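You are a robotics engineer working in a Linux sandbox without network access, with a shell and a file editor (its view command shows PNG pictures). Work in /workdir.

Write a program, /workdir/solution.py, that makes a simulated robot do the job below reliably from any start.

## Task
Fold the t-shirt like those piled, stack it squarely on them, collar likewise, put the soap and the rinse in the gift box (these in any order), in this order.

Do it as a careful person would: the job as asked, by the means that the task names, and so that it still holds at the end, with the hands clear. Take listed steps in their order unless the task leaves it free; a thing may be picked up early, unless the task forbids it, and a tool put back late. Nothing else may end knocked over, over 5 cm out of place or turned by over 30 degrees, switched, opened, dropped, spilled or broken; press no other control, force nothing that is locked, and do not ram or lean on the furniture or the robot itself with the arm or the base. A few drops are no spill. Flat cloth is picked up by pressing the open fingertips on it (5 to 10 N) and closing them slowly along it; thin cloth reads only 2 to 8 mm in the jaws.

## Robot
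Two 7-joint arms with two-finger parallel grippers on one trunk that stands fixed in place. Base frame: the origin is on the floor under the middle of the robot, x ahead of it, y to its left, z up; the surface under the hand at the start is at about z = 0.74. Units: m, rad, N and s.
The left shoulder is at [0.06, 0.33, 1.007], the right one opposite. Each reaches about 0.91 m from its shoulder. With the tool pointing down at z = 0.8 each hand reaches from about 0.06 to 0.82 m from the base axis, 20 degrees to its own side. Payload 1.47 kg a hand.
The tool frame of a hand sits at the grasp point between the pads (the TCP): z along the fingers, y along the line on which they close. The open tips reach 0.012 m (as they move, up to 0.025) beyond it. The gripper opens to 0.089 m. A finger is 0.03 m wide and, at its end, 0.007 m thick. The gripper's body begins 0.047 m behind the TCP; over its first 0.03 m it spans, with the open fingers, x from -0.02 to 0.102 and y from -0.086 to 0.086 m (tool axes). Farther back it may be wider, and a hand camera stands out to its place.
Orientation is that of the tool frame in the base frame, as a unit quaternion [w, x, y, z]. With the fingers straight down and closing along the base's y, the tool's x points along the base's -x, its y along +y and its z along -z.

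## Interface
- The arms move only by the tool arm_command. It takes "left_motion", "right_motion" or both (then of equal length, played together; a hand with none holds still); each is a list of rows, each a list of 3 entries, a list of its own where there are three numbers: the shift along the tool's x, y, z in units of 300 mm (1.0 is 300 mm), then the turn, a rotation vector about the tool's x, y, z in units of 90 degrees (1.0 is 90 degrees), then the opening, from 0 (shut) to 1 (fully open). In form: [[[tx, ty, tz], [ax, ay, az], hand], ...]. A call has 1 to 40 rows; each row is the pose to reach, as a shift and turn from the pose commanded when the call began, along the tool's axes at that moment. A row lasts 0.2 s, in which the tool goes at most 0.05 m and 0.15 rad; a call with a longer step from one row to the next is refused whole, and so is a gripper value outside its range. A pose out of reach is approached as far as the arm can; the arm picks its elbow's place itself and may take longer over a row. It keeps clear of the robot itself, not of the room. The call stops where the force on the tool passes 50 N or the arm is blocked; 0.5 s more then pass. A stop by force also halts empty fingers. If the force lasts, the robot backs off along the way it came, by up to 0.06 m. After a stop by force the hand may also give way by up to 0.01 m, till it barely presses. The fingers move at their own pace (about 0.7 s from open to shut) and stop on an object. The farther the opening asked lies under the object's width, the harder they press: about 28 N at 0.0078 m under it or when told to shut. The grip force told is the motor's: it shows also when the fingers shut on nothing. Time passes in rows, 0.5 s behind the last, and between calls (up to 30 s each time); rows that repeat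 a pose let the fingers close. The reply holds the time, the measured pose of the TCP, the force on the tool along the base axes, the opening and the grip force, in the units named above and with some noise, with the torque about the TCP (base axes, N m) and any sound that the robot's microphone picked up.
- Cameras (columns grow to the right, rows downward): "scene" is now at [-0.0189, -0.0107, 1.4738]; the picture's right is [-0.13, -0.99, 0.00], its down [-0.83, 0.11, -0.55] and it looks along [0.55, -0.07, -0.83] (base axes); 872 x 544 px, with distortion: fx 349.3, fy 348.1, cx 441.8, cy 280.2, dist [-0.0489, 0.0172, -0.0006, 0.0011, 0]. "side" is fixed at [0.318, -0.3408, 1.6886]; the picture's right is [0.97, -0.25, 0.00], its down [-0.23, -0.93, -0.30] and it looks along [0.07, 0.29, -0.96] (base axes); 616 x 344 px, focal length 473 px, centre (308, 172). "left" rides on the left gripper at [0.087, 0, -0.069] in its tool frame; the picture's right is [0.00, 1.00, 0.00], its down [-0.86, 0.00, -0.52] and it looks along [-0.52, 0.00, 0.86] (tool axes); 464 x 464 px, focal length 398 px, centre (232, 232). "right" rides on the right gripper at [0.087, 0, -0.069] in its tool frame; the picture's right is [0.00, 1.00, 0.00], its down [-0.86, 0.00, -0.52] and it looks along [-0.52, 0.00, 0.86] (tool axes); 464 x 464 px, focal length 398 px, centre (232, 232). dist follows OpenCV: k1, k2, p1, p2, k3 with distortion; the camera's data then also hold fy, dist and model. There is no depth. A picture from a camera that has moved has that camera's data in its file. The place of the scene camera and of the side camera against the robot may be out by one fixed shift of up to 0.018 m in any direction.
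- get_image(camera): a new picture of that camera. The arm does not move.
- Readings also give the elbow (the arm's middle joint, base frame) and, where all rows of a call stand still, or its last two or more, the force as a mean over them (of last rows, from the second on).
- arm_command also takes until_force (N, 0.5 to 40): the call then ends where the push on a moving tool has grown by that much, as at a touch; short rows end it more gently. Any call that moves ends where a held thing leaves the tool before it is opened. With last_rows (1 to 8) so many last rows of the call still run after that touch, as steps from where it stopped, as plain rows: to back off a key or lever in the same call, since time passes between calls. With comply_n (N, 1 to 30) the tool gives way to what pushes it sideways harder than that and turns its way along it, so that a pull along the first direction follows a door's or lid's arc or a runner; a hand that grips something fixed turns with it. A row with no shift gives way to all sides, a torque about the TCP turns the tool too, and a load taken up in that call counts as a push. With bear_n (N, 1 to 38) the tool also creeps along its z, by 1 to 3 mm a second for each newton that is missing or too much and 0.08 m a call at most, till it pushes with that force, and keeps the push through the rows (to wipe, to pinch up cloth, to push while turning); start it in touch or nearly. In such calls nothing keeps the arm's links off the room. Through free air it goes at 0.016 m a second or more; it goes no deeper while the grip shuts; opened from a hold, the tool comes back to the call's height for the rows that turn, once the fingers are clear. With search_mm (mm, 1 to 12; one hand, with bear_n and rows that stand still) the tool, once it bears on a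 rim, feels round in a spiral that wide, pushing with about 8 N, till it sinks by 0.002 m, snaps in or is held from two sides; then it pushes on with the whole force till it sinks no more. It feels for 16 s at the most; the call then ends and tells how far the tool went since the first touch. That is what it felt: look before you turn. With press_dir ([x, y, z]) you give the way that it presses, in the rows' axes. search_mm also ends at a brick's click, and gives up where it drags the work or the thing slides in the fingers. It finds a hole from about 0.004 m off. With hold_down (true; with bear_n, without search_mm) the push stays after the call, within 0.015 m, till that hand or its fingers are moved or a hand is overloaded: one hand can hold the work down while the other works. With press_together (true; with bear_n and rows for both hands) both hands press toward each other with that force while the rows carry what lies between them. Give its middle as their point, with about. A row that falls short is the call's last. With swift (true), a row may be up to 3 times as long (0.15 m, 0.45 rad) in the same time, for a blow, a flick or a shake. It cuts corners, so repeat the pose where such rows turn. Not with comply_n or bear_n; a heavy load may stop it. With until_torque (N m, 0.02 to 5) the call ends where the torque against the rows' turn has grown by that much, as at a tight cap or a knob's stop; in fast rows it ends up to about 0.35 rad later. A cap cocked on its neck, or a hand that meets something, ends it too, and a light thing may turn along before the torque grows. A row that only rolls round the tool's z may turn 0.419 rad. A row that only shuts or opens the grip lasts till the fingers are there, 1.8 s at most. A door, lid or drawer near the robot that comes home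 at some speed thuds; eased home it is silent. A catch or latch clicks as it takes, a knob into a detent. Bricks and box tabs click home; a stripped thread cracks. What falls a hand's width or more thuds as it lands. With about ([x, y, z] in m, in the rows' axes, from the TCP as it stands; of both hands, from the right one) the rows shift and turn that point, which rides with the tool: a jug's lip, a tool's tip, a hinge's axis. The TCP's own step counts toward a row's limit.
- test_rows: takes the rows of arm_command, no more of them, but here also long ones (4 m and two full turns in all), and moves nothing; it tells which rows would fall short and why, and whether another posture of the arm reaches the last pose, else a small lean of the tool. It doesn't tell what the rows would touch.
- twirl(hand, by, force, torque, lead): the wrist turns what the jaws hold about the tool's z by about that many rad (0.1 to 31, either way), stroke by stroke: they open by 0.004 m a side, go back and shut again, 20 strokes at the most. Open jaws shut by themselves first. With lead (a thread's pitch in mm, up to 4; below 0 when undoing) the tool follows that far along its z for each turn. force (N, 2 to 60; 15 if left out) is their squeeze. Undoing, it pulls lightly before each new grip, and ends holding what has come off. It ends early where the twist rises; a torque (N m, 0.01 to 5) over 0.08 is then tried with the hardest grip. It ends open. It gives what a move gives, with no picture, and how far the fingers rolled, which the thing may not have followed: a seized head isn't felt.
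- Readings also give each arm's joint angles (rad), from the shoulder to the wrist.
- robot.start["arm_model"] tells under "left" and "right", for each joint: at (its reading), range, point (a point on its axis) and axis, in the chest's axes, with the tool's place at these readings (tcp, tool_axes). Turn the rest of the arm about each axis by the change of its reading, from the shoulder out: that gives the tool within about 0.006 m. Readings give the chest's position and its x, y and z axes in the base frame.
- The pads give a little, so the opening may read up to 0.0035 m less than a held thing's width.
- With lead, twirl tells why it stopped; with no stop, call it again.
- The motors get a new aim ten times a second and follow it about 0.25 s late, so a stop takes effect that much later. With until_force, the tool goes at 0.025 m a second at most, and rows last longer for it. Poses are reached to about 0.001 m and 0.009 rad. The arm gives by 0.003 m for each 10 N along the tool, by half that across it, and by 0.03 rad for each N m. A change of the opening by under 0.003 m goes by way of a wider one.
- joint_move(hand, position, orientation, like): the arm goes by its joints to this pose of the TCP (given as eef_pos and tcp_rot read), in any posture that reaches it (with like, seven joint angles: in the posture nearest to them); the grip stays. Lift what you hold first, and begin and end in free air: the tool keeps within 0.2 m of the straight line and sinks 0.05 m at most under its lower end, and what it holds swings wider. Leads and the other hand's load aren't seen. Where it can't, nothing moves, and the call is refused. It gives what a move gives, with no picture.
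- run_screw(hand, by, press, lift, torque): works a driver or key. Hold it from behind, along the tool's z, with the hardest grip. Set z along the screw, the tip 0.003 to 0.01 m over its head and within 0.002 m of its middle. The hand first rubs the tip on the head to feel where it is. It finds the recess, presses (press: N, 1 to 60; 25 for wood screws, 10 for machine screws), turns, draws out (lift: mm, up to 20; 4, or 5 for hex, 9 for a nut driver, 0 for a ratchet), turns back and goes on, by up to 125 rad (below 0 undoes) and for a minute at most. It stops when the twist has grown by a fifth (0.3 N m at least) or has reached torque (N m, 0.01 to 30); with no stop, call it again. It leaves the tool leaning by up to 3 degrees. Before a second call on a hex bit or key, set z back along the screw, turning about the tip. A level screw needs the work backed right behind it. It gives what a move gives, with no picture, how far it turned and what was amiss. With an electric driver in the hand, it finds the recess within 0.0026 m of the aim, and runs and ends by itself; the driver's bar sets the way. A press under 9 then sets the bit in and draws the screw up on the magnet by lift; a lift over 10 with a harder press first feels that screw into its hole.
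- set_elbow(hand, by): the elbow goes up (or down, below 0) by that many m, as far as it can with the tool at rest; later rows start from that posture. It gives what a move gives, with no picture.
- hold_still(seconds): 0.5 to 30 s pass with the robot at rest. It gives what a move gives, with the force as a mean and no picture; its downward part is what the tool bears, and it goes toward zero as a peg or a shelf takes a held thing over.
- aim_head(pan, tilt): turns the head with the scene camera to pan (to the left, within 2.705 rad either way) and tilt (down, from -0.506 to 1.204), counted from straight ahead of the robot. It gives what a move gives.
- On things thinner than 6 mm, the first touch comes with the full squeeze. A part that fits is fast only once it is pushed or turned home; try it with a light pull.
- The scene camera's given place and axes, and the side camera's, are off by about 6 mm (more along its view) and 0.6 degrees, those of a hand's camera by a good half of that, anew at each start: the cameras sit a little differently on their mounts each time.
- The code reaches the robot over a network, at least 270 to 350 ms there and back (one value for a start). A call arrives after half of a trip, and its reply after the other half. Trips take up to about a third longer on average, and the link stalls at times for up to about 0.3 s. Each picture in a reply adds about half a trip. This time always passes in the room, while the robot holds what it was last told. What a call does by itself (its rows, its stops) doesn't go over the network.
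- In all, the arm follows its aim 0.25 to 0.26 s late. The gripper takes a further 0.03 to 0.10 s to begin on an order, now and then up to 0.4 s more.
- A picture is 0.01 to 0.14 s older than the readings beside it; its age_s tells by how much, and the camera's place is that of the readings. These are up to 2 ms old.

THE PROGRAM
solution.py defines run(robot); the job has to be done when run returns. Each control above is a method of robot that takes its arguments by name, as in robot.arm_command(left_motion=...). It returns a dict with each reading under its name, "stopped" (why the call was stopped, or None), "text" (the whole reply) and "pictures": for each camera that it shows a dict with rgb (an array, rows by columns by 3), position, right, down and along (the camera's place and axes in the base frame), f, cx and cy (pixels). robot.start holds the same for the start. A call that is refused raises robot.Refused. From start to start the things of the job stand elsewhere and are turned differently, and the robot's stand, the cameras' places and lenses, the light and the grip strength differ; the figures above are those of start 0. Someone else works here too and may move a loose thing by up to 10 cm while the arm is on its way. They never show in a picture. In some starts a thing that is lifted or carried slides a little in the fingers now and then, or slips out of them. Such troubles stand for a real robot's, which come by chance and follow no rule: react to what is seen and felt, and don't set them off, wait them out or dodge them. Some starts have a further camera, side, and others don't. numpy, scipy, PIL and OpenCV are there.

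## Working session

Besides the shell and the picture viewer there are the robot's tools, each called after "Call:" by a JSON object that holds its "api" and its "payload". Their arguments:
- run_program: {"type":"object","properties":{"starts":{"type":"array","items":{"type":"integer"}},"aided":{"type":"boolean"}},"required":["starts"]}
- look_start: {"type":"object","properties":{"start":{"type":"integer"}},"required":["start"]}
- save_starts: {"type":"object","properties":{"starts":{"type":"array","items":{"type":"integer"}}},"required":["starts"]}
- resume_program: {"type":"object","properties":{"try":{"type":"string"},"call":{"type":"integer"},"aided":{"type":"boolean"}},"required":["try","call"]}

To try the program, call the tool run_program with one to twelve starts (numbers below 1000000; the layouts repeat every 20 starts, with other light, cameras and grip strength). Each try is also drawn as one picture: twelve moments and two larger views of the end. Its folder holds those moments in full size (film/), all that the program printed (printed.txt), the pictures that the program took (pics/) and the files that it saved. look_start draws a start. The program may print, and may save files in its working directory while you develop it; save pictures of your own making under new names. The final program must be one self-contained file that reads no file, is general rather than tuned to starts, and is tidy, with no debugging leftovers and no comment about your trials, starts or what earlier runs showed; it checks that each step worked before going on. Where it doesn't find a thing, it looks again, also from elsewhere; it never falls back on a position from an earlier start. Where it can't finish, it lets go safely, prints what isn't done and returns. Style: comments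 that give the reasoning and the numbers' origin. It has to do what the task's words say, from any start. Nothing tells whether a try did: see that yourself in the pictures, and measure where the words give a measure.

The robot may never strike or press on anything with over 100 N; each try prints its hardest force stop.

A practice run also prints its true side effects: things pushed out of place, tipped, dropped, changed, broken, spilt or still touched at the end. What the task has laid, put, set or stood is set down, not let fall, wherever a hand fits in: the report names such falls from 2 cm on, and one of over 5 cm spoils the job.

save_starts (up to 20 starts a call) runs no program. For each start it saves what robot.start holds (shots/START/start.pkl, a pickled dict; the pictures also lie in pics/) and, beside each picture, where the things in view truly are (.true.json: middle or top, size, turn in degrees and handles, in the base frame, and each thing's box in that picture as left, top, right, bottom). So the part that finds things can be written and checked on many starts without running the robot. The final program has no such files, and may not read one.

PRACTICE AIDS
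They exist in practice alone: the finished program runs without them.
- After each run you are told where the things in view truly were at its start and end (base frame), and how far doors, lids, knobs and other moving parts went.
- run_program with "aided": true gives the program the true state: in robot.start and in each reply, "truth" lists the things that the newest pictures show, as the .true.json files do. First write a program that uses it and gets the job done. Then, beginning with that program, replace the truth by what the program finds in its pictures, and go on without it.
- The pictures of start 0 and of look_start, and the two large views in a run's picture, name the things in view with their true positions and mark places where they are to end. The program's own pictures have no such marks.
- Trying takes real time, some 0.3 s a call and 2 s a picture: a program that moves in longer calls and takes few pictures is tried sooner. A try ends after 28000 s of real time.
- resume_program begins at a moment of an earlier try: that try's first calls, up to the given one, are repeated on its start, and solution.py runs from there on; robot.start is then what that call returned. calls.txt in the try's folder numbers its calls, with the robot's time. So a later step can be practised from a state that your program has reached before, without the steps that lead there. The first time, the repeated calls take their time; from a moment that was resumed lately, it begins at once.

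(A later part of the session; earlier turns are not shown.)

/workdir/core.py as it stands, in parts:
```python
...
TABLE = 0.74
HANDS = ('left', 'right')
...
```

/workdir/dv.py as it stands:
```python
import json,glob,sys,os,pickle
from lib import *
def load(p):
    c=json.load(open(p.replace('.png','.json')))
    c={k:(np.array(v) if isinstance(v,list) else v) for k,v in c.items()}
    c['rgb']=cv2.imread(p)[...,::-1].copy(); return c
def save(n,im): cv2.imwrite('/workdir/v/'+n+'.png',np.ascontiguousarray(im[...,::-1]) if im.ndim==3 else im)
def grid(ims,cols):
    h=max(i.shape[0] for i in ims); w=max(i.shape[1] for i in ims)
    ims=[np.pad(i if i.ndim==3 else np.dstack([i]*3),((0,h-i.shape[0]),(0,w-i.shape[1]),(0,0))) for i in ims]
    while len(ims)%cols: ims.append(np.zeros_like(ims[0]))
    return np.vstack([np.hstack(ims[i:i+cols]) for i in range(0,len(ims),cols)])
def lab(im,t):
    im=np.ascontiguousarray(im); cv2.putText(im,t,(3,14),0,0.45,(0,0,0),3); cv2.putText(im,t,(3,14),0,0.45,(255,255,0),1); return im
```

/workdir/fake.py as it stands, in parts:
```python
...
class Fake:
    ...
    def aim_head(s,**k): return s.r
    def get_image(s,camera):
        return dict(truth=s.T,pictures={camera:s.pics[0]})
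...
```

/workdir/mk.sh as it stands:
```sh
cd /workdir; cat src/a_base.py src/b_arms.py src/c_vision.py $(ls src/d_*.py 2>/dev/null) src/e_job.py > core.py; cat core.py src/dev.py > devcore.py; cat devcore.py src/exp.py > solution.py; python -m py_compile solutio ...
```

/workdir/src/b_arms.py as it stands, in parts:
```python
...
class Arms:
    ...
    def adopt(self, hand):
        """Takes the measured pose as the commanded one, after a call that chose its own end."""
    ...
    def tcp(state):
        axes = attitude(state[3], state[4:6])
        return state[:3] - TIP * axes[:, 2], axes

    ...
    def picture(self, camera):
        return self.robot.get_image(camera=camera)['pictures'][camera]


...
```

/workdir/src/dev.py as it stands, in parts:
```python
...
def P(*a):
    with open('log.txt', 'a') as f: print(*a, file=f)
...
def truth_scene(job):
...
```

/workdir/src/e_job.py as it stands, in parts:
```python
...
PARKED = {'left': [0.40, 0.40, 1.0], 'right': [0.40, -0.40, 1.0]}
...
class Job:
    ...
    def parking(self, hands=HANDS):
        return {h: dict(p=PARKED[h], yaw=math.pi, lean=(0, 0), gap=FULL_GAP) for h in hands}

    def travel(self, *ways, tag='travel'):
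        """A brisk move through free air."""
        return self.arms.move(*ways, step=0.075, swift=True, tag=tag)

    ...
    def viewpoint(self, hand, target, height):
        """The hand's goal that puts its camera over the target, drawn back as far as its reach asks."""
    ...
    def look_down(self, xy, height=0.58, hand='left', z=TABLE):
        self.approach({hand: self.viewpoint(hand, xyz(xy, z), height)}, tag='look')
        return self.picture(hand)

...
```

View /workdir/v/a.png

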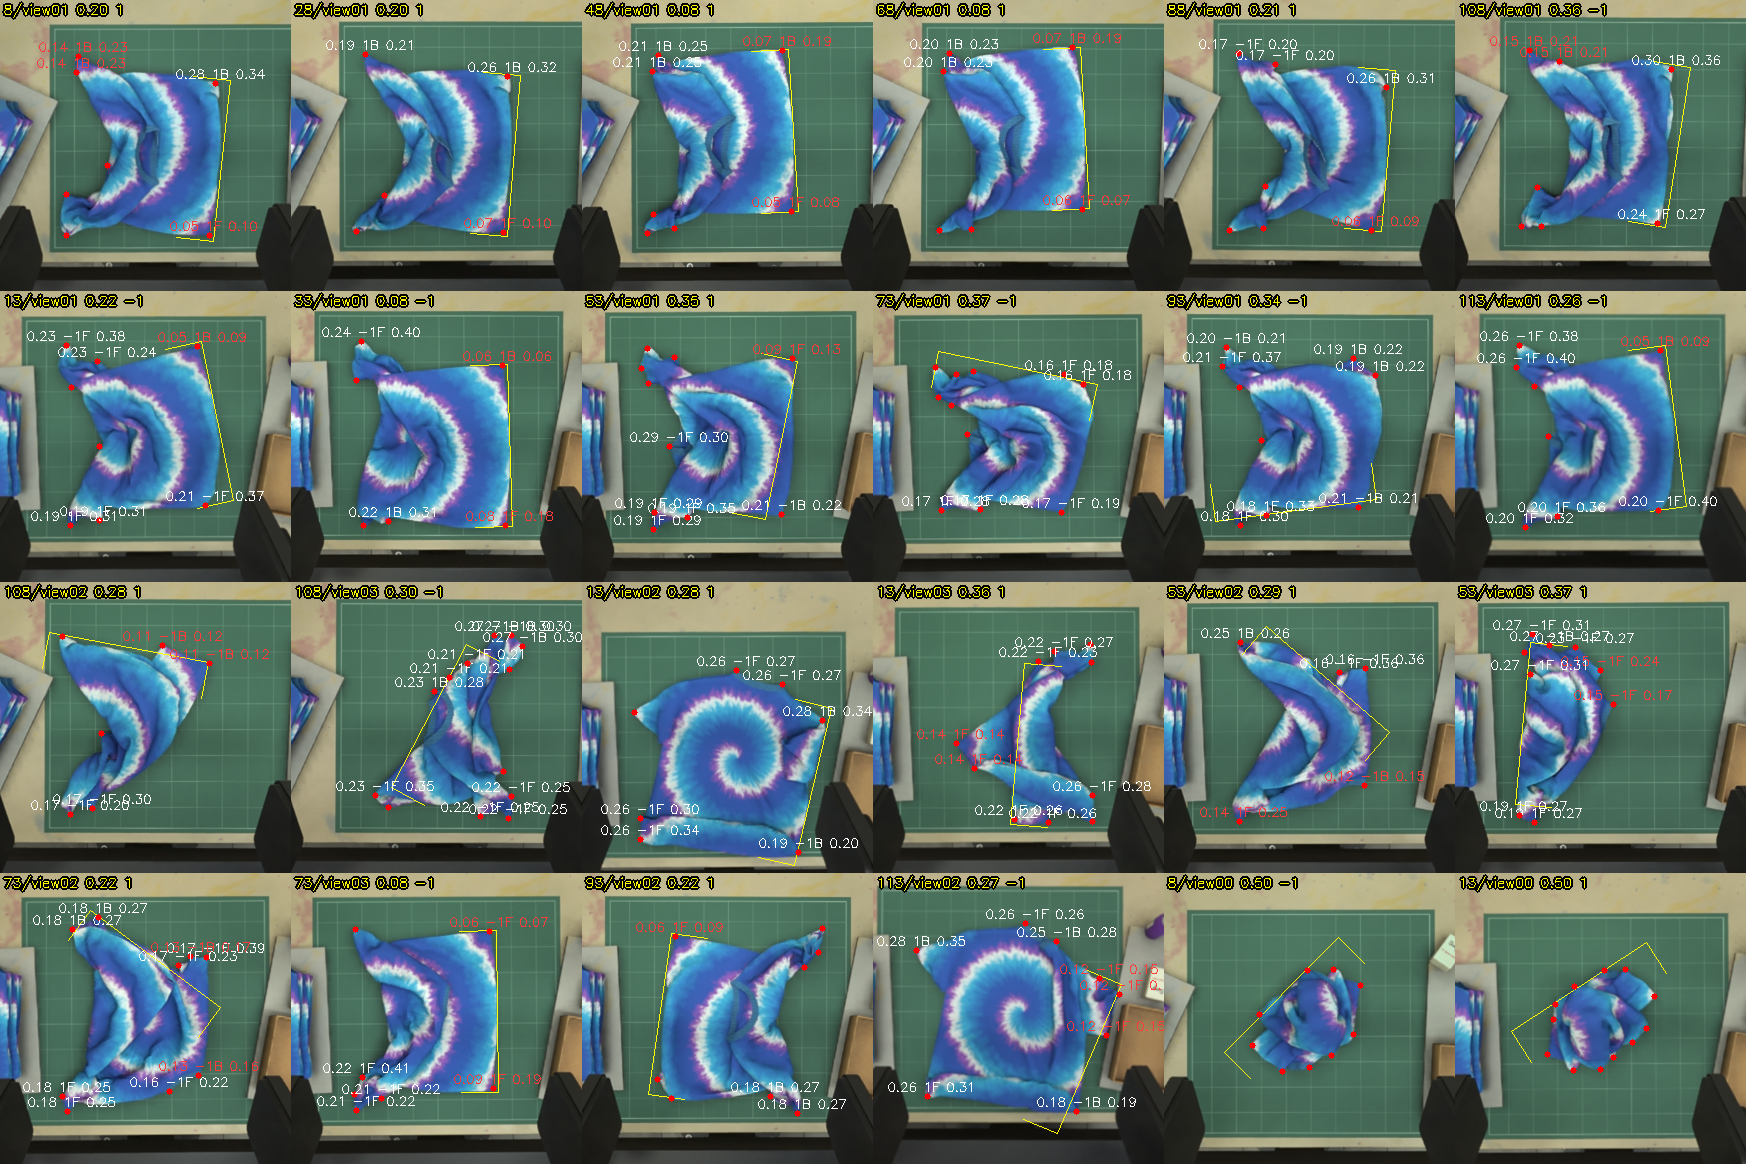

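```bash
cd /workdir; cat > t7.py <<'EOF'
from dv import *
ims=[]
for s in (48,88,93):
    d=f'runs/006_start{s}/pics/'; L=sorted(glob.glob(d+'*left.png')); S=sorted(glob.glob(d+'*scene.png'))
    r=lambda f:cv2.imread(f)[...,::-1]
    a=[cv2.resize(r(f),(300,300),interpolation=cv2.INTER_AREA) for f in (L[-4],L[-2],L[-1])]
    b=[r(S[-3])[60:360,280:580],r(S[-2])[60:360,130:430],cv2.resize(r(S[-1])[190:390,150:350],(300,300))]
    ims+=[lab(x,str(s)) for x in (a[0],b[0],b[1],a[1],a[2],b[2])]
save('a',grid(ims,6))
EOF
python t7.py
```

```text
(no output)
```

View /workdir/v/a.png

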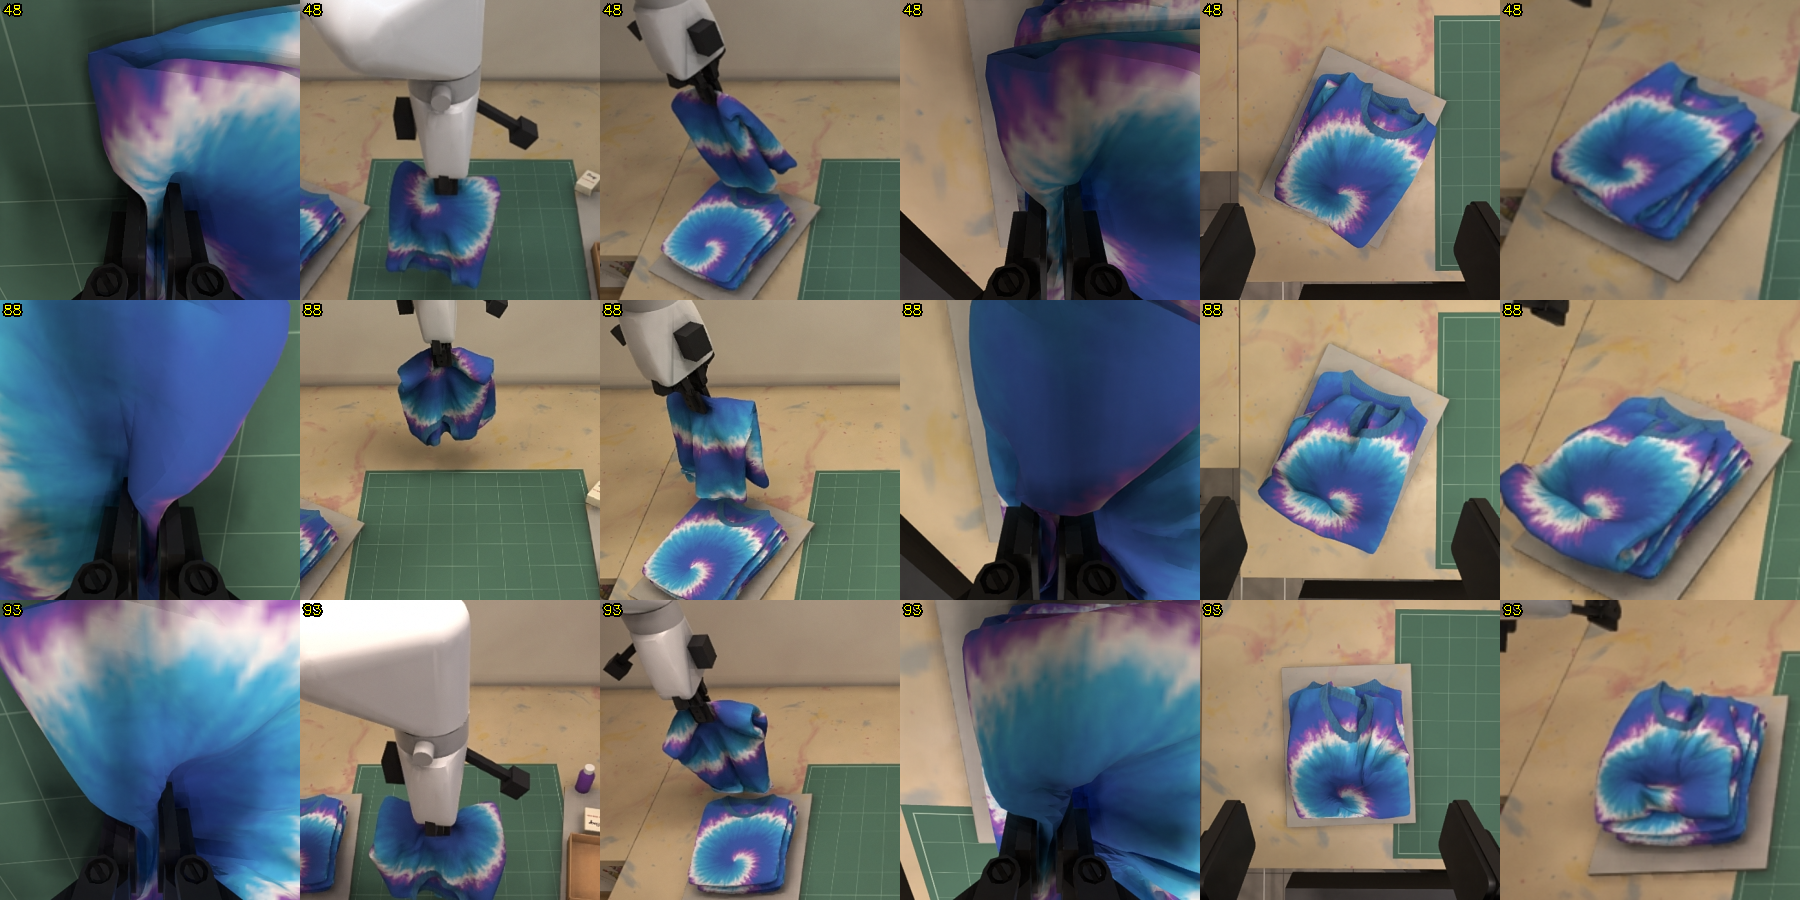

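```bash
cd /workdir; cp src/exp.py src/exp_fold.py; cat > src/exp.py <<'EOF'
def run(robot):
    job = Job(robot); D = {}; A = job.arms
    robot.aim_head(pan=0, tilt=0.95)
    PARKED['left'] = [0.50, 0.42, 1.0]; PARKED['right'] = [0.50, -0.42, 1.0]
    job.travel({h: dict(z=1.05, yaw=math.pi) for h in HANDS}, job.parking())
    for h in HANDS:
        q = A.reply[h + '_joint angles']; p, ax = A.tcp(A.state[h]); x, y, z, w = Rotation.from_matrix(ax).as_quat()
        try:
            A.reply = robot.joint_move(hand=h, position=p.tolist(), orientation=[w, x, y, z], like=[0, 0.2, 0, 1.5, 0, 1.3, 0])
            P(h, q, A.reply[h + '_joint angles'], A.reply['t'], A.reply['text'][-200:]); A.adopt(h)
        except robot.Refused as e: P('refused', e)
    truth_scene(job)
    T = {}
    def tr():
        for t in robot.get_image(camera='right').get('truth', []): T[t['name'] + ('T' if 'top' in t else '')] = t
    D['head'] = job.picture('scene')
    job.travel({h: job.viewpoint(h, np.array([0.5, y, TABLE]), 0.58) for h, y in zip(HANDS, (0.33, -0.33))})
    D['L'], D['R'] = job.picture('left'), job.picture('right'); tr()
    D['C'] = job.look_down(np.array([0.48, 0.0]))
    for k, dy in (('P0', -0.08), ('P1', 0.08)): D[k] = job.look_down(job.pile.centre + [0, dy], 0.5)
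    for n in ('soap', 'rinse', 'gift box'):
        if n not in T: continue
        c = np.array(T[n]['centre'][:2])
        D[n] = job.look_down(c, 0.30, 'right')
        if n != 'gift box':
            job.travel({'right': dict(p=[*c, 0.87], yaw=math.pi, lean=(0, 0), gap=0.07)}); D[n + '2'] = job.picture('right')
    P(A.reply['right_joint angles'], A.reply['left_joint angles'])
    pickle.dump((D, T, vars(job.pile)), open('survey.pkl', 'wb'))
EOF
sh mk.sh
```

```text
(no output)
```

Call:
{"api": "run_program", "payload": {"starts": [200,201,202,203,204,205,206,207,208,209], "aided": true}}

```text
start 200: the program ran to its end; ended at 36 s after 24 calls; force stops 0; side effects: none; picture: runs/007_start200/film.png
truly, at the start (base frame, m): tie-dyed t-shirt middle [0.455, 0.016, 0.772], its own corners (two of the hem, then the upper outer ends) [[0.534, 0.021, 0.741], [0.462, 0.012, 0.741], [0.406, 0.114, 0.741], [0.51, -0.061, 0.741]], the middle of its top edge [0.371, 0.038, 0.745], 21% lying open; soap middle [0.541, -0.335, 0.761], turned -105.0 degrees; gift box top [0.348, -0.293, 0.753], turned -93.0 degrees; rinse middle [0.579, -0.168, 0.758], turned 179.0 degrees; bandana middle [0.586, -0.46, 0.765], its own corners [[0.565, -0.48, 0.741], [0.492, -0.407, 0.747], [0.572, -0.509, 0.765], [0.708, -0.466, 0.741]], 17% lying open; gift board middle [0.418, -0.297, 0.744], turned -93.0 degrees; gift box middle [0.348, -0.293, 0.766], turned -93.0 degrees
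truly, at the end (base frame, m): tie-dyed t-shirt middle [0.455, 0.016, 0.772], its own corners (two of the hem, then the upper outer ends) [[0.534, 0.021, 0.741], [0.462, 0.012, 0.741], [0.406, 0.114, 0.741], [0.51, -0.061, 0.741]], the middle of its top edge [0.371, 0.038, 0.745], 21% lying open; soap middle [0.541, -0.335, 0.761], turned -105.0 degrees; gift box top [0.348, -0.293, 0.753], turned -93.0 degrees; rinse middle [0.579, -0.168, 0.758], turned 179.0 degrees; folded stock shirt middle [0.422, 0.398, 0.801], turned -114.0 degrees; gift board middle [0.418, -0.297, 0.744], turned -93.0 degrees; folded stock shirt middle [0.419, 0.393, 0.78], turned -113.0 degrees; folded stock shirt middle [0.428, 0.397, 0.759], turned -115.0 degrees; market board middle [0.426, 0.395, 0.744], turned -114.0 degrees; gift box middle [0.348, -0.293, 0.766], turned -93.0 degrees; bandana middle [0.586, -0.46, 0.765], its own corners [[0.565, -0.48, 0.741], [0.492, -0.407, 0.747], [0.572, -0.509, 0.765], [0.708, -0.466, 0.741]], 17% lying open

start 201: the program ran to its end; ended at 31 s after 24 calls; force stops 0; side effects: none; picture: runs/007_start201/film.png
truly, at the start (base frame, m): tie-dyed t-shirt middle [0.511, 0.084, 0.772], its own corners (two of the hem, then the upper outer ends) [[0.432, 0.08, 0.741], [0.504, 0.088, 0.741], [0.56, -0.014, 0.741], [0.456, 0.161, 0.741]], the middle of its top edge [0.595, 0.062, 0.745], 20% lying open; soap middle [0.6, -0.248, 0.761], turned -6.0 degrees; gift box top [0.428, -0.24, 0.753], turned -91.0 degrees; rinse middle [0.615, -0.181, 0.785], turned 94.0 degrees; gift box middle [0.428, -0.24, 0.766], turned -91.0 degrees; gift board middle [0.498, -0.242, 0.744], turned -91.0 degrees; bandana middle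 [0.636, -0.41, 0.765], its own corners [[0.615, -0.43, 0.741], [0.542, -0.357, 0.747], [0.622, -0.459, 0.765], [0.758, -0.416, 0.741]], 17% lying open; folded stock shirt middle [0.484, 0.439, 0.801], turned -64.0 degrees; folded stock shirt middle [0.485, 0.433, 0.78], turned -63.0 degrees
truly, at the end (base frame, m): tie-dyed t-shirt middle [0.511, 0.084, 0.772], its own corners (two of the hem, then the upper outer ends) [[0.432, 0.08, 0.741], [0.504, 0.088, 0.741], [0.56, -0.014, 0.741], [0.456, 0.161, 0.741]], the middle of its top edge [0.595, 0.062, 0.745], 20% lying open; soap middle [0.6, -0.248, 0.761], turned -6.0 degrees; gift box top [0.428, -0.24, 0.753], turned -91.0 degrees; rinse middle [0.615, -0.181, 0.785], turned 94.0 degrees; gift board middle [0.498, -0.242, 0.744], turned -91.0 degrees; folded stock shirt middle [0.484, 0.439, 0.801], turned -64.0 degrees; gift box middle [0.428, -0.24, 0.766], turned -91.0 degrees; folded stock shirt middle [0.485, 0.433, 0.78], turned -63.0 degrees; bandana middle [0.636, -0.41, 0.765], its own corners [[0.615, -0.43, 0.741], [0.542, -0.357, 0.747], [0.622, -0.459, 0.765], [0.758, -0.416, 0.741]], 17% lying open; folded stock shirt middle [0.492, 0.438, 0.759], turned -66.0 degrees; market board middle [0.488, 0.44, 0.744], turned -64.0 degrees

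start 202: the program ran to its end; ended at 31 s after 24 calls; force stops 0; side effects: none; picture: runs/007_start202/film.png
truly, at the start (base frame, m): tie-dyed t-shirt middle [0.555, -0.084, 0.772], its own corners (two of the hem, then the upper outer ends) [[0.634, -0.08, 0.741], [0.562, -0.088, 0.741], [0.506, 0.014, 0.741], [0.61, -0.161, 0.741]], the middle of its top edge [0.471, -0.062, 0.745], 21% lying open; soap middle [0.631, -0.292, 0.758], turned 132.0 degrees; gift box top [0.43, -0.394, 0.753], turned -89.0 degrees; rinse middle [0.665, -0.432, 0.785], turned -140.0 degrees; gift box middle [0.43, -0.394, 0.766], turned -89.0 degrees; gift board middle [0.5, -0.392, 0.744], turned -89.0 degrees; folded stock shirt middle [0.525, 0.205, 0.801], turned -87.0 degrees; folded stock shirt middle [0.524, 0.199, 0.78], turned -86.0 degrees; folded stock shirt middle [0.536, 0.206, 0.759], turned -89.0 degrees; bandana middle [0.686, -0.56, 0.765], its own corners [[0.665, -0.58, 0.741], [0.592, -0.507, 0.747], [0.672, -0.609, 0.765], [0.808, -0.566, 0.741]], 17% lying open; market board middle [0.529, 0.204, 0.744], turned -87.0 degrees
truly, at the end (base frame, m): tie-dyed t-shirt middle [0.555, -0.084, 0.772], its own corners (two of the hem, then the upper outer ends) [[0.634, -0.08, 0.741], [0.562, -0.088, 0.741], [0.506, 0.014, 0.741], [0.61, -0.161, 0.741]], the middle of its top edge [0.471, -0.062, 0.745], 21% lying open; soap middle [0.631, -0.292, 0.758], turned 132.0 degrees; gift box top [0.43, -0.394, 0.753], turned -89.0 degrees; rinse middle [0.665, -0.432, 0.785], turned -140.0 degrees; bandana middle [0.686, -0.56, 0.765], its own corners [[0.665, -0.58, 0.741], [0.592, -0.507, 0.747], [0.672, -0.609, 0.765], [0.808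, -0.566, 0.741]], 17% lying open; gift board middle [0.5, -0.392, 0.744], turned -89.0 degrees; gift box middle [0.43, -0.394, 0.766], turned -89.0 degrees; folded stock shirt middle [0.525, 0.205, 0.801], turned -87.0 degrees; folded stock shirt middle [0.524, 0.199, 0.78], turned -86.0 degrees; folded stock shirt middle [0.536, 0.206, 0.759], turned -89.0 degrees; market board middle [0.529, 0.204, 0.744], turned -87.0 degrees

start 203: the program ran to its end; ended at 33 s after 24 calls; force stops 0; side effects: none; picture: runs/007_start203/film.png
truly, at the start (base frame, m): tie-dyed t-shirt middle [0.511, 0.034, 0.772], its own corners (two of the hem, then the upper outer ends) [[0.432, 0.03, 0.741], [0.504, 0.038, 0.741], [0.56, -0.064, 0.741], [0.456, 0.111, 0.741]], the middle of its top edge [0.595, 0.012, 0.745], 20% lying open; soap middle [0.591, -0.113, 0.752], turned 98.0 degrees; gift box top [0.388, -0.302, 0.753], turned -89.0 degrees; rinse middle [0.501, -0.359, 0.785], turned -171.0 degrees; gift box middle [0.388, -0.302, 0.766], turned -89.0 degrees; bandana middle [0.636, -0.46, 0.765], its own corners [[0.615, -0.48, 0.741], [0.542, -0.407, 0.747], [0.622, -0.509, 0.765], [0.758, -0.466, 0.741]], 17% lying open; gift board middle [0.458, -0.301, 0.744], turned -89.0 degrees; folded stock shirt middle [0.451, 0.428, 0.801], turned -98.0 degrees; folded stock shirt middle [0.449, 0.422, 0.78], turned -97.0 degrees
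truly, at the end (base frame, m): tie-dyed t-shirt middle [0.511, 0.034, 0.772], its own corners (two of the hem, then the upper outer ends) [[0.432, 0.03, 0.741], [0.504, 0.038, 0.741], [0.56, -0.064, 0.741], [0.456, 0.111, 0.741]], the middle of its top edge [0.595, 0.012, 0.745], 20% lying open; soap middle [0.591, -0.113, 0.752], turned 98.0 degrees; gift box top [0.388, -0.302, 0.753], turned -89.0 degrees; rinse middle [0.501, -0.359, 0.785], turned -171.0 degrees; gift board middle [0.458, -0.301, 0.744], turned -89.0 degrees; gift box middle [0.388, -0.302, 0.766], turned -89.0 degrees; bandana middle [0.636, -0.46, 0.765], its own corners [[0.615, -0.48, 0.741], [0.542, -0.407, 0.747], [0.622, -0.509, 0.765], [0.758, -0.466, 0.741]], 17% lying open; folded stock shirt middle [0.451, 0.428, 0.801], turned -98.0 degrees; folded stock shirt middle [0.449, 0.422, 0.78], turned -97.0 degrees; folded stock shirt middle [0.459, 0.418, 0.759], turned -100.0 degrees; market board middle [0.455, 0.426, 0.744], turned -98.0 degrees

start 204: the program ran to its end; ended at 32 s after 24 calls; force stops 0; side effects: none; picture: runs/007_start204/film.png
truly, at the start (base frame, m): tie-dyed t-shirt middle [0.461, 0.034, 0.772], its own corners (two of the hem, then the upper outer ends) [[0.382, 0.03, 0.741], [0.454, 0.038, 0.741], [0.51, -0.064, 0.741], [0.406, 0.111, 0.741]], the middle of its top edge [0.545, 0.012, 0.745], 20% lying open; soap middle [0.454, -0.135, 0.752], turned 34.0 degrees; gift box top [0.355, -0.31, 0.753], turned -88.0 degrees; rinse middle [0.472, -0.336, 0.785], turned -168.0 degrees; gift box middle [0.355, -0.31, 0.766], turned -88.0 degrees; gift board middle [0.425, -0.308, 0.744], turned -88.0 degrees; bandana middle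 [0.586, -0.46, 0.765], its own corners [[0.565, -0.48, 0.741], [0.492, -0.407, 0.747], [0.572, -0.509, 0.765], [0.708, -0.466, 0.741]], 17% lying open; folded stock shirt middle [0.421, 0.338, 0.801], turned -68.0 degrees
truly, at the end (base frame, m): tie-dyed t-shirt middle [0.461, 0.034, 0.772], its own corners (two of the hem, then the upper outer ends) [[0.382, 0.03, 0.741], [0.454, 0.038, 0.741], [0.51, -0.064, 0.741], [0.406, 0.111, 0.741]], the middle of its top edge [0.545, 0.012, 0.745], 20% lying open; soap middle [0.454, -0.135, 0.752], turned 34.0 degrees; gift box top [0.355, -0.31, 0.753], turned -88.0 degrees; rinse middle [0.472, -0.336, 0.785], turned -168.0 degrees; gift board middle [0.425, -0.308, 0.744], turned -88.0 degrees; gift box middle [0.355, -0.31, 0.766], turned -88.0 degrees; bandana middle [0.586, -0.46, 0.765], its own corners [[0.565, -0.48, 0.741], [0.492, -0.407, 0.747], [0.572, -0.509, 0.765], [0.708, -0.466, 0.741]], 17% lying open; folded stock shirt middle [0.421, 0.338, 0.801], turned -68.0 degrees; folded stock shirt middle [0.422, 0.332, 0.78], turned -67.0 degrees; folded stock shirt middle [0.43, 0.339, 0.759], turned -70.0 degrees; market board middle [0.425, 0.338, 0.744], turned -68.0 degrees

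start 205: the program ran to its end; ended at 35 s after 24 calls; force stops 0; side effects: none; picture: runs/007_start205/film.png
truly, at the start (base frame, m): tie-dyed t-shirt middle [0.461, 0.084, 0.772], its own corners (two of the hem, then the upper outer ends) [[0.382, 0.08, 0.741], [0.454, 0.088, 0.741], [0.51, -0.014, 0.741], [0.406, 0.161, 0.741]], the middle of its top edge [0.545, 0.062, 0.745], 20% lying open; soap middle [0.596, -0.143, 0.757], turned 165.0 degrees; gift box top [0.34, -0.207, 0.753], turned -97.0 degrees; rinse middle [0.466, -0.158, 0.785], turned -150.0 degrees; gift box middle [0.34, -0.207, 0.766], turned -97.0 degrees; gift board middle [0.409, -0.215, 0.744], turned -97.0 degrees; bandana middle [0.586, -0.41, 0.765], its own corners [[0.565, -0.43, 0.741], [0.492, -0.357, 0.747], [0.572, -0.459, 0.765], [0.708, -0.416, 0.741]], 17% lying open
truly, at the end (base frame, m): tie-dyed t-shirt middle [0.461, 0.084, 0.772], its own corners (two of the hem, then the upper outer ends) [[0.382, 0.08, 0.741], [0.454, 0.088, 0.741], [0.51, -0.014, 0.741], [0.406, 0.161, 0.741]], the middle of its top edge [0.545, 0.062, 0.745], 20% lying open; soap middle [0.596, -0.143, 0.757], turned 165.0 degrees; gift box top [0.34, -0.207, 0.753], turned -97.0 degrees; rinse middle [0.466, -0.158, 0.785], turned -150.0 degrees; gift board middle [0.409, -0.215, 0.744], turned -97.0 degrees; gift box middle [0.34, -0.207, 0.766], turned -97.0 degrees; folded stock shirt middle [0.41, 0.48, 0.801], turned -104.0 degrees; folded stock shirt middle [0.408, 0.475, 0.78], turned -103.0 degrees; folded stock shirt middle [0.417, 0.474, 0.759], turned -106.0 degrees; market board middle [0.414, 0.478, 0.744], turned -104.0 degrees; bandana middle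 [0.586, -0.41, 0.765], its own corners [[0.565, -0.43, 0.741], [0.492, -0.357, 0.747], [0.572, -0.459, 0.765], [0.708, -0.416, 0.741]], 17% lying open

start 206: the program ran to its end; ended at 32 s after 24 calls; force stops 0; side effects: none; picture: runs/007_start206/film.png
truly, at the start (base frame, m): tie-dyed t-shirt middle [0.455, 0.016, 0.772], its own corners (two of the hem, then the upper outer ends) [[0.534, 0.021, 0.741], [0.462, 0.012, 0.741], [0.406, 0.114, 0.741], [0.51, -0.061, 0.741]], the middle of its top edge [0.371, 0.038, 0.745], 21% lying open; soap middle [0.596, -0.292, 0.759], turned -88.0 degrees; gift box top [0.348, -0.273, 0.753], turned -88.0 degrees; rinse middle [0.564, -0.217, 0.785], turned -61.0 degrees; bandana middle [0.586, -0.46, 0.765], its own corners [[0.565, -0.48, 0.741], [0.492, -0.407, 0.747], [0.572, -0.509, 0.765], [0.708, -0.466, 0.741]], 17% lying open; gift box middle [0.348, -0.273, 0.766], turned -88.0 degrees; gift board middle [0.418, -0.271, 0.744], turned -88.0 degrees; folded stock shirt middle [0.423, 0.417, 0.801], turned -109.0 degrees; folded stock shirt middle [0.42, 0.411, 0.78], turned -107.0 degrees; folded stock shirt middle [0.43, 0.413, 0.759], turned -110.0 degrees; market board middle [0.427, 0.414, 0.744], turned -109.0 degrees
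truly, at the end (base frame, m): tie-dyed t-shirt middle [0.455, 0.016, 0.772], its own corners (two of the hem, then the upper outer ends) [[0.534, 0.021, 0.741], [0.462, 0.012, 0.741], [0.406, 0.114, 0.741], [0.51, -0.061, 0.741]], the middle of its top edge [0.371, 0.038, 0.745], 21% lying open; soap middle [0.596, -0.292, 0.759], turned -88.0 degrees; gift box top [0.348, -0.273, 0.753], turned -88.0 degrees; rinse middle [0.564, -0.217, 0.785], turned -61.0 degrees; gift board middle [0.418, -0.271, 0.744], turned -88.0 degrees; folded stock shirt middle [0.423, 0.417, 0.801], turned -109.0 degrees; folded stock shirt middle [0.42, 0.411, 0.78], turned -107.0 degrees; gift box middle [0.348, -0.273, 0.766], turned -88.0 degrees; bandana middle [0.586, -0.46, 0.765], its own corners [[0.565, -0.48, 0.741], [0.492, -0.407, 0.747], [0.572, -0.509, 0.765], [0.708, -0.466, 0.741]], 17% lying open; folded stock shirt middle [0.43, 0.413, 0.759], turned -110.0 degrees; market board middle [0.427, 0.414, 0.744], turned -109.0 degrees

start 207: the program ran to its end; ended at 32 s after 24 calls; force stops 0; side effects: none; picture: runs/007_start207/film.png
truly, at the start (base frame, m): tie-dyed t-shirt middle [0.555, -0.084, 0.772], its own corners (two of the hem, then the upper outer ends) [[0.634, -0.08, 0.741], [0.562, -0.088, 0.741], [0.506, 0.014, 0.741], [0.61, -0.161, 0.741]], the middle of its top edge [0.471, -0.062, 0.745], 21% lying open; soap middle [0.658, -0.454, 0.761], turned 30.0 degrees; gift box top [0.463, -0.406, 0.753], turned -88.0 degrees; rinse middle [0.657, -0.297, 0.776], turned 76.0 degrees; gift box middle [0.463, -0.406, 0.766], turned -88.0 degrees; gift board middle [0.533, -0.403, 0.744], turned -88.0 degrees
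truly, at the end (base frame, m): tie-dyed t-shirt middle [0.555, -0.084, 0.772], its own corners (two of the hem, then the upper outer ends) [[0.634, -0.08, 0.741], [0.562, -0.088, 0.741], [0.506, 0.014, 0.741], [0.61, -0.161, 0.741]], the middle of its top edge [0.471, -0.062, 0.745], 21% lying open; soap middle [0.658, -0.454, 0.761], turned 30.0 degrees; gift box top [0.463, -0.406, 0.753], turned -88.0 degrees; rinse middle [0.657, -0.297, 0.776], turned 76.0 degrees; gift board middle [0.533, -0.403, 0.744], turned -88.0 degrees; folded stock shirt middle [0.54, 0.322, 0.801], turned -92.0 degrees; gift box middle [0.463, -0.406, 0.766], turned -88.0 degrees; folded stock shirt middle [0.539, 0.316, 0.78], turned -91.0 degrees; folded stock shirt middle [0.549, 0.318, 0.759], turned -94.0 degrees; bandana middle [0.686, -0.56, 0.765], its own corners [[0.665, -0.58, 0.741], [0.592, -0.507, 0.747], [0.672, -0.609, 0.765], [0.808, -0.566, 0.741]], 17% lying open; market board middle [0.544, 0.321, 0.744], turned -92.0 degrees

start 208: the program ran to its end; ended at 32 s after 24 calls; force stops 0; side effects: none; picture: runs/007_start208/film.png
truly, at the start (base frame, m): tie-dyed t-shirt middle [0.455, -0.034, 0.772], its own corners (two of the hem, then the upper outer ends) [[0.534, -0.03, 0.741], [0.462, -0.038, 0.741], [0.406, 0.064, 0.741], [0.51, -0.111, 0.741]], the middle of its top edge [0.371, -0.012, 0.745], 21% lying open; soap middle [0.586, -0.302, 0.758], turned -127.0 degrees; gift box top [0.332, -0.334, 0.753], turned -92.0 degrees; rinse middle [0.398, -0.469, 0.758], turned 174.0 degrees; gift box middle [0.332, -0.334, 0.766], turned -92.0 degrees; gift board middle [0.402, -0.337, 0.744], turned -92.0 degrees; bandana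 middle [0.586, -0.51, 0.765], its own corners [[0.565, -0.53, 0.741], [0.492, -0.457, 0.747], [0.572, -0.559, 0.765], [0.708, -0.516, 0.741]], 17% lying open
truly, at the end (base frame, m): tie-dyed t-shirt middle [0.455, -0.034, 0.772], its own corners (two of the hem, then the upper outer ends) [[0.534, -0.03, 0.741], [0.462, -0.038, 0.741], [0.406, 0.064, 0.741], [0.51, -0.111, 0.741]], the middle of its top edge [0.371, -0.012, 0.745], 21% lying open; soap middle [0.586, -0.302, 0.758], turned -127.0 degrees; gift box top [0.332, -0.334, 0.753], turned -92.0 degrees; rinse middle [0.398, -0.469, 0.758], turned 174.0 degrees; gift board middle [0.402, -0.337, 0.744], turned -92.0 degrees; gift box middle [0.332, -0.334, 0.766], turned -92.0 degrees; bandana middle [0.586, -0.51, 0.765], its own corners [[0.565, -0.53, 0.741], [0.492, -0.457, 0.747], [0.572, -0.559, 0.765], [0.708, -0.516, 0.741]], 17% lying open; folded stock shirt middle [0.437, 0.366, 0.801], turned -115.0 degrees; folded stock shirt middle [0.434, 0.361, 0.78], turned -114.0 degrees; folded stock shirt middle [0.443, 0.366, 0.759], turned -116.0 degrees; market board middle [0.441, 0.363, 0.744], turned -115.0 degrees

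start 209: the program ran to its end; ended at 34 s after 24 calls; force stops 0; side effects: none; picture: runs/007_start209/film.png
truly, at the start (base frame, m): tie-dyed t-shirt middle [0.561, -0.066, 0.772], its own corners (two of the hem, then the upper outer ends) [[0.482, -0.07, 0.741], [0.554, -0.062, 0.741], [0.61, -0.164, 0.741], [0.506, 0.011, 0.741]], the middle of its top edge [0.645, -0.088, 0.745], 20% lying open; soap middle [0.696, -0.45, 0.758], turned 87.0 degrees; gift box top [0.446, -0.399, 0.753], turned -93.0 degrees; rinse middle [0.599, -0.464, 0.785], turned -41.0 degrees; gift box middle [0.446, -0.399, 0.766], turned -93.0 degrees; gift board middle [0.516, -0.403, 0.744], turned -93.0 degrees; folded stock shirt middle [0.506, 0.214, 0.801], turned -106.0 degrees; folded stock shirt middle [0.503, 0.208, 0.78], turned -105.0 degrees; folded stock shirt middle [0.513, 0.208, 0.759], turned -108.0 degrees; market board middle [0.51, 0.211, 0.744], turned -106.0 degrees
truly, at the end (base frame, m): tie-dyed t-shirt middle [0.561, -0.066, 0.772], its own corners (two of the hem, then the upper outer ends) [[0.482, -0.07, 0.741], [0.554, -0.062, 0.741], [0.61, -0.164, 0.741], [0.506, 0.011, 0.741]], the middle of its top edge [0.645, -0.088, 0.745], 20% lying open; soap middle [0.696, -0.45, 0.758], turned 87.0 degrees; gift box top [0.446, -0.399, 0.753], turned -93.0 degrees; rinse middle [0.599, -0.464, 0.785], turned -41.0 degrees; gift board middle [0.516, -0.403, 0.744], turned -93.0 degrees; bandana middle [0.686, -0.56, 0.765], its own corners [[0.665, -0.58, 0.741], [0.592, -0.507, 0.747], [0.672, -0.609, 0.765], [0.808, -0.566, 0.741]], 17% lying open; gift box middle [0.446, -0.399, 0.766], turned -93.0 degrees; folded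 stock shirt middle [0.506, 0.214, 0.801], turned -106.0 degrees; folded stock shirt middle [0.503, 0.208, 0.78], turned -105.0 degrees; folded stock shirt middle [0.513, 0.208, 0.759], turned -108.0 degrees; market board middle [0.51, 0.211, 0.744], turned -106.0 degrees
```

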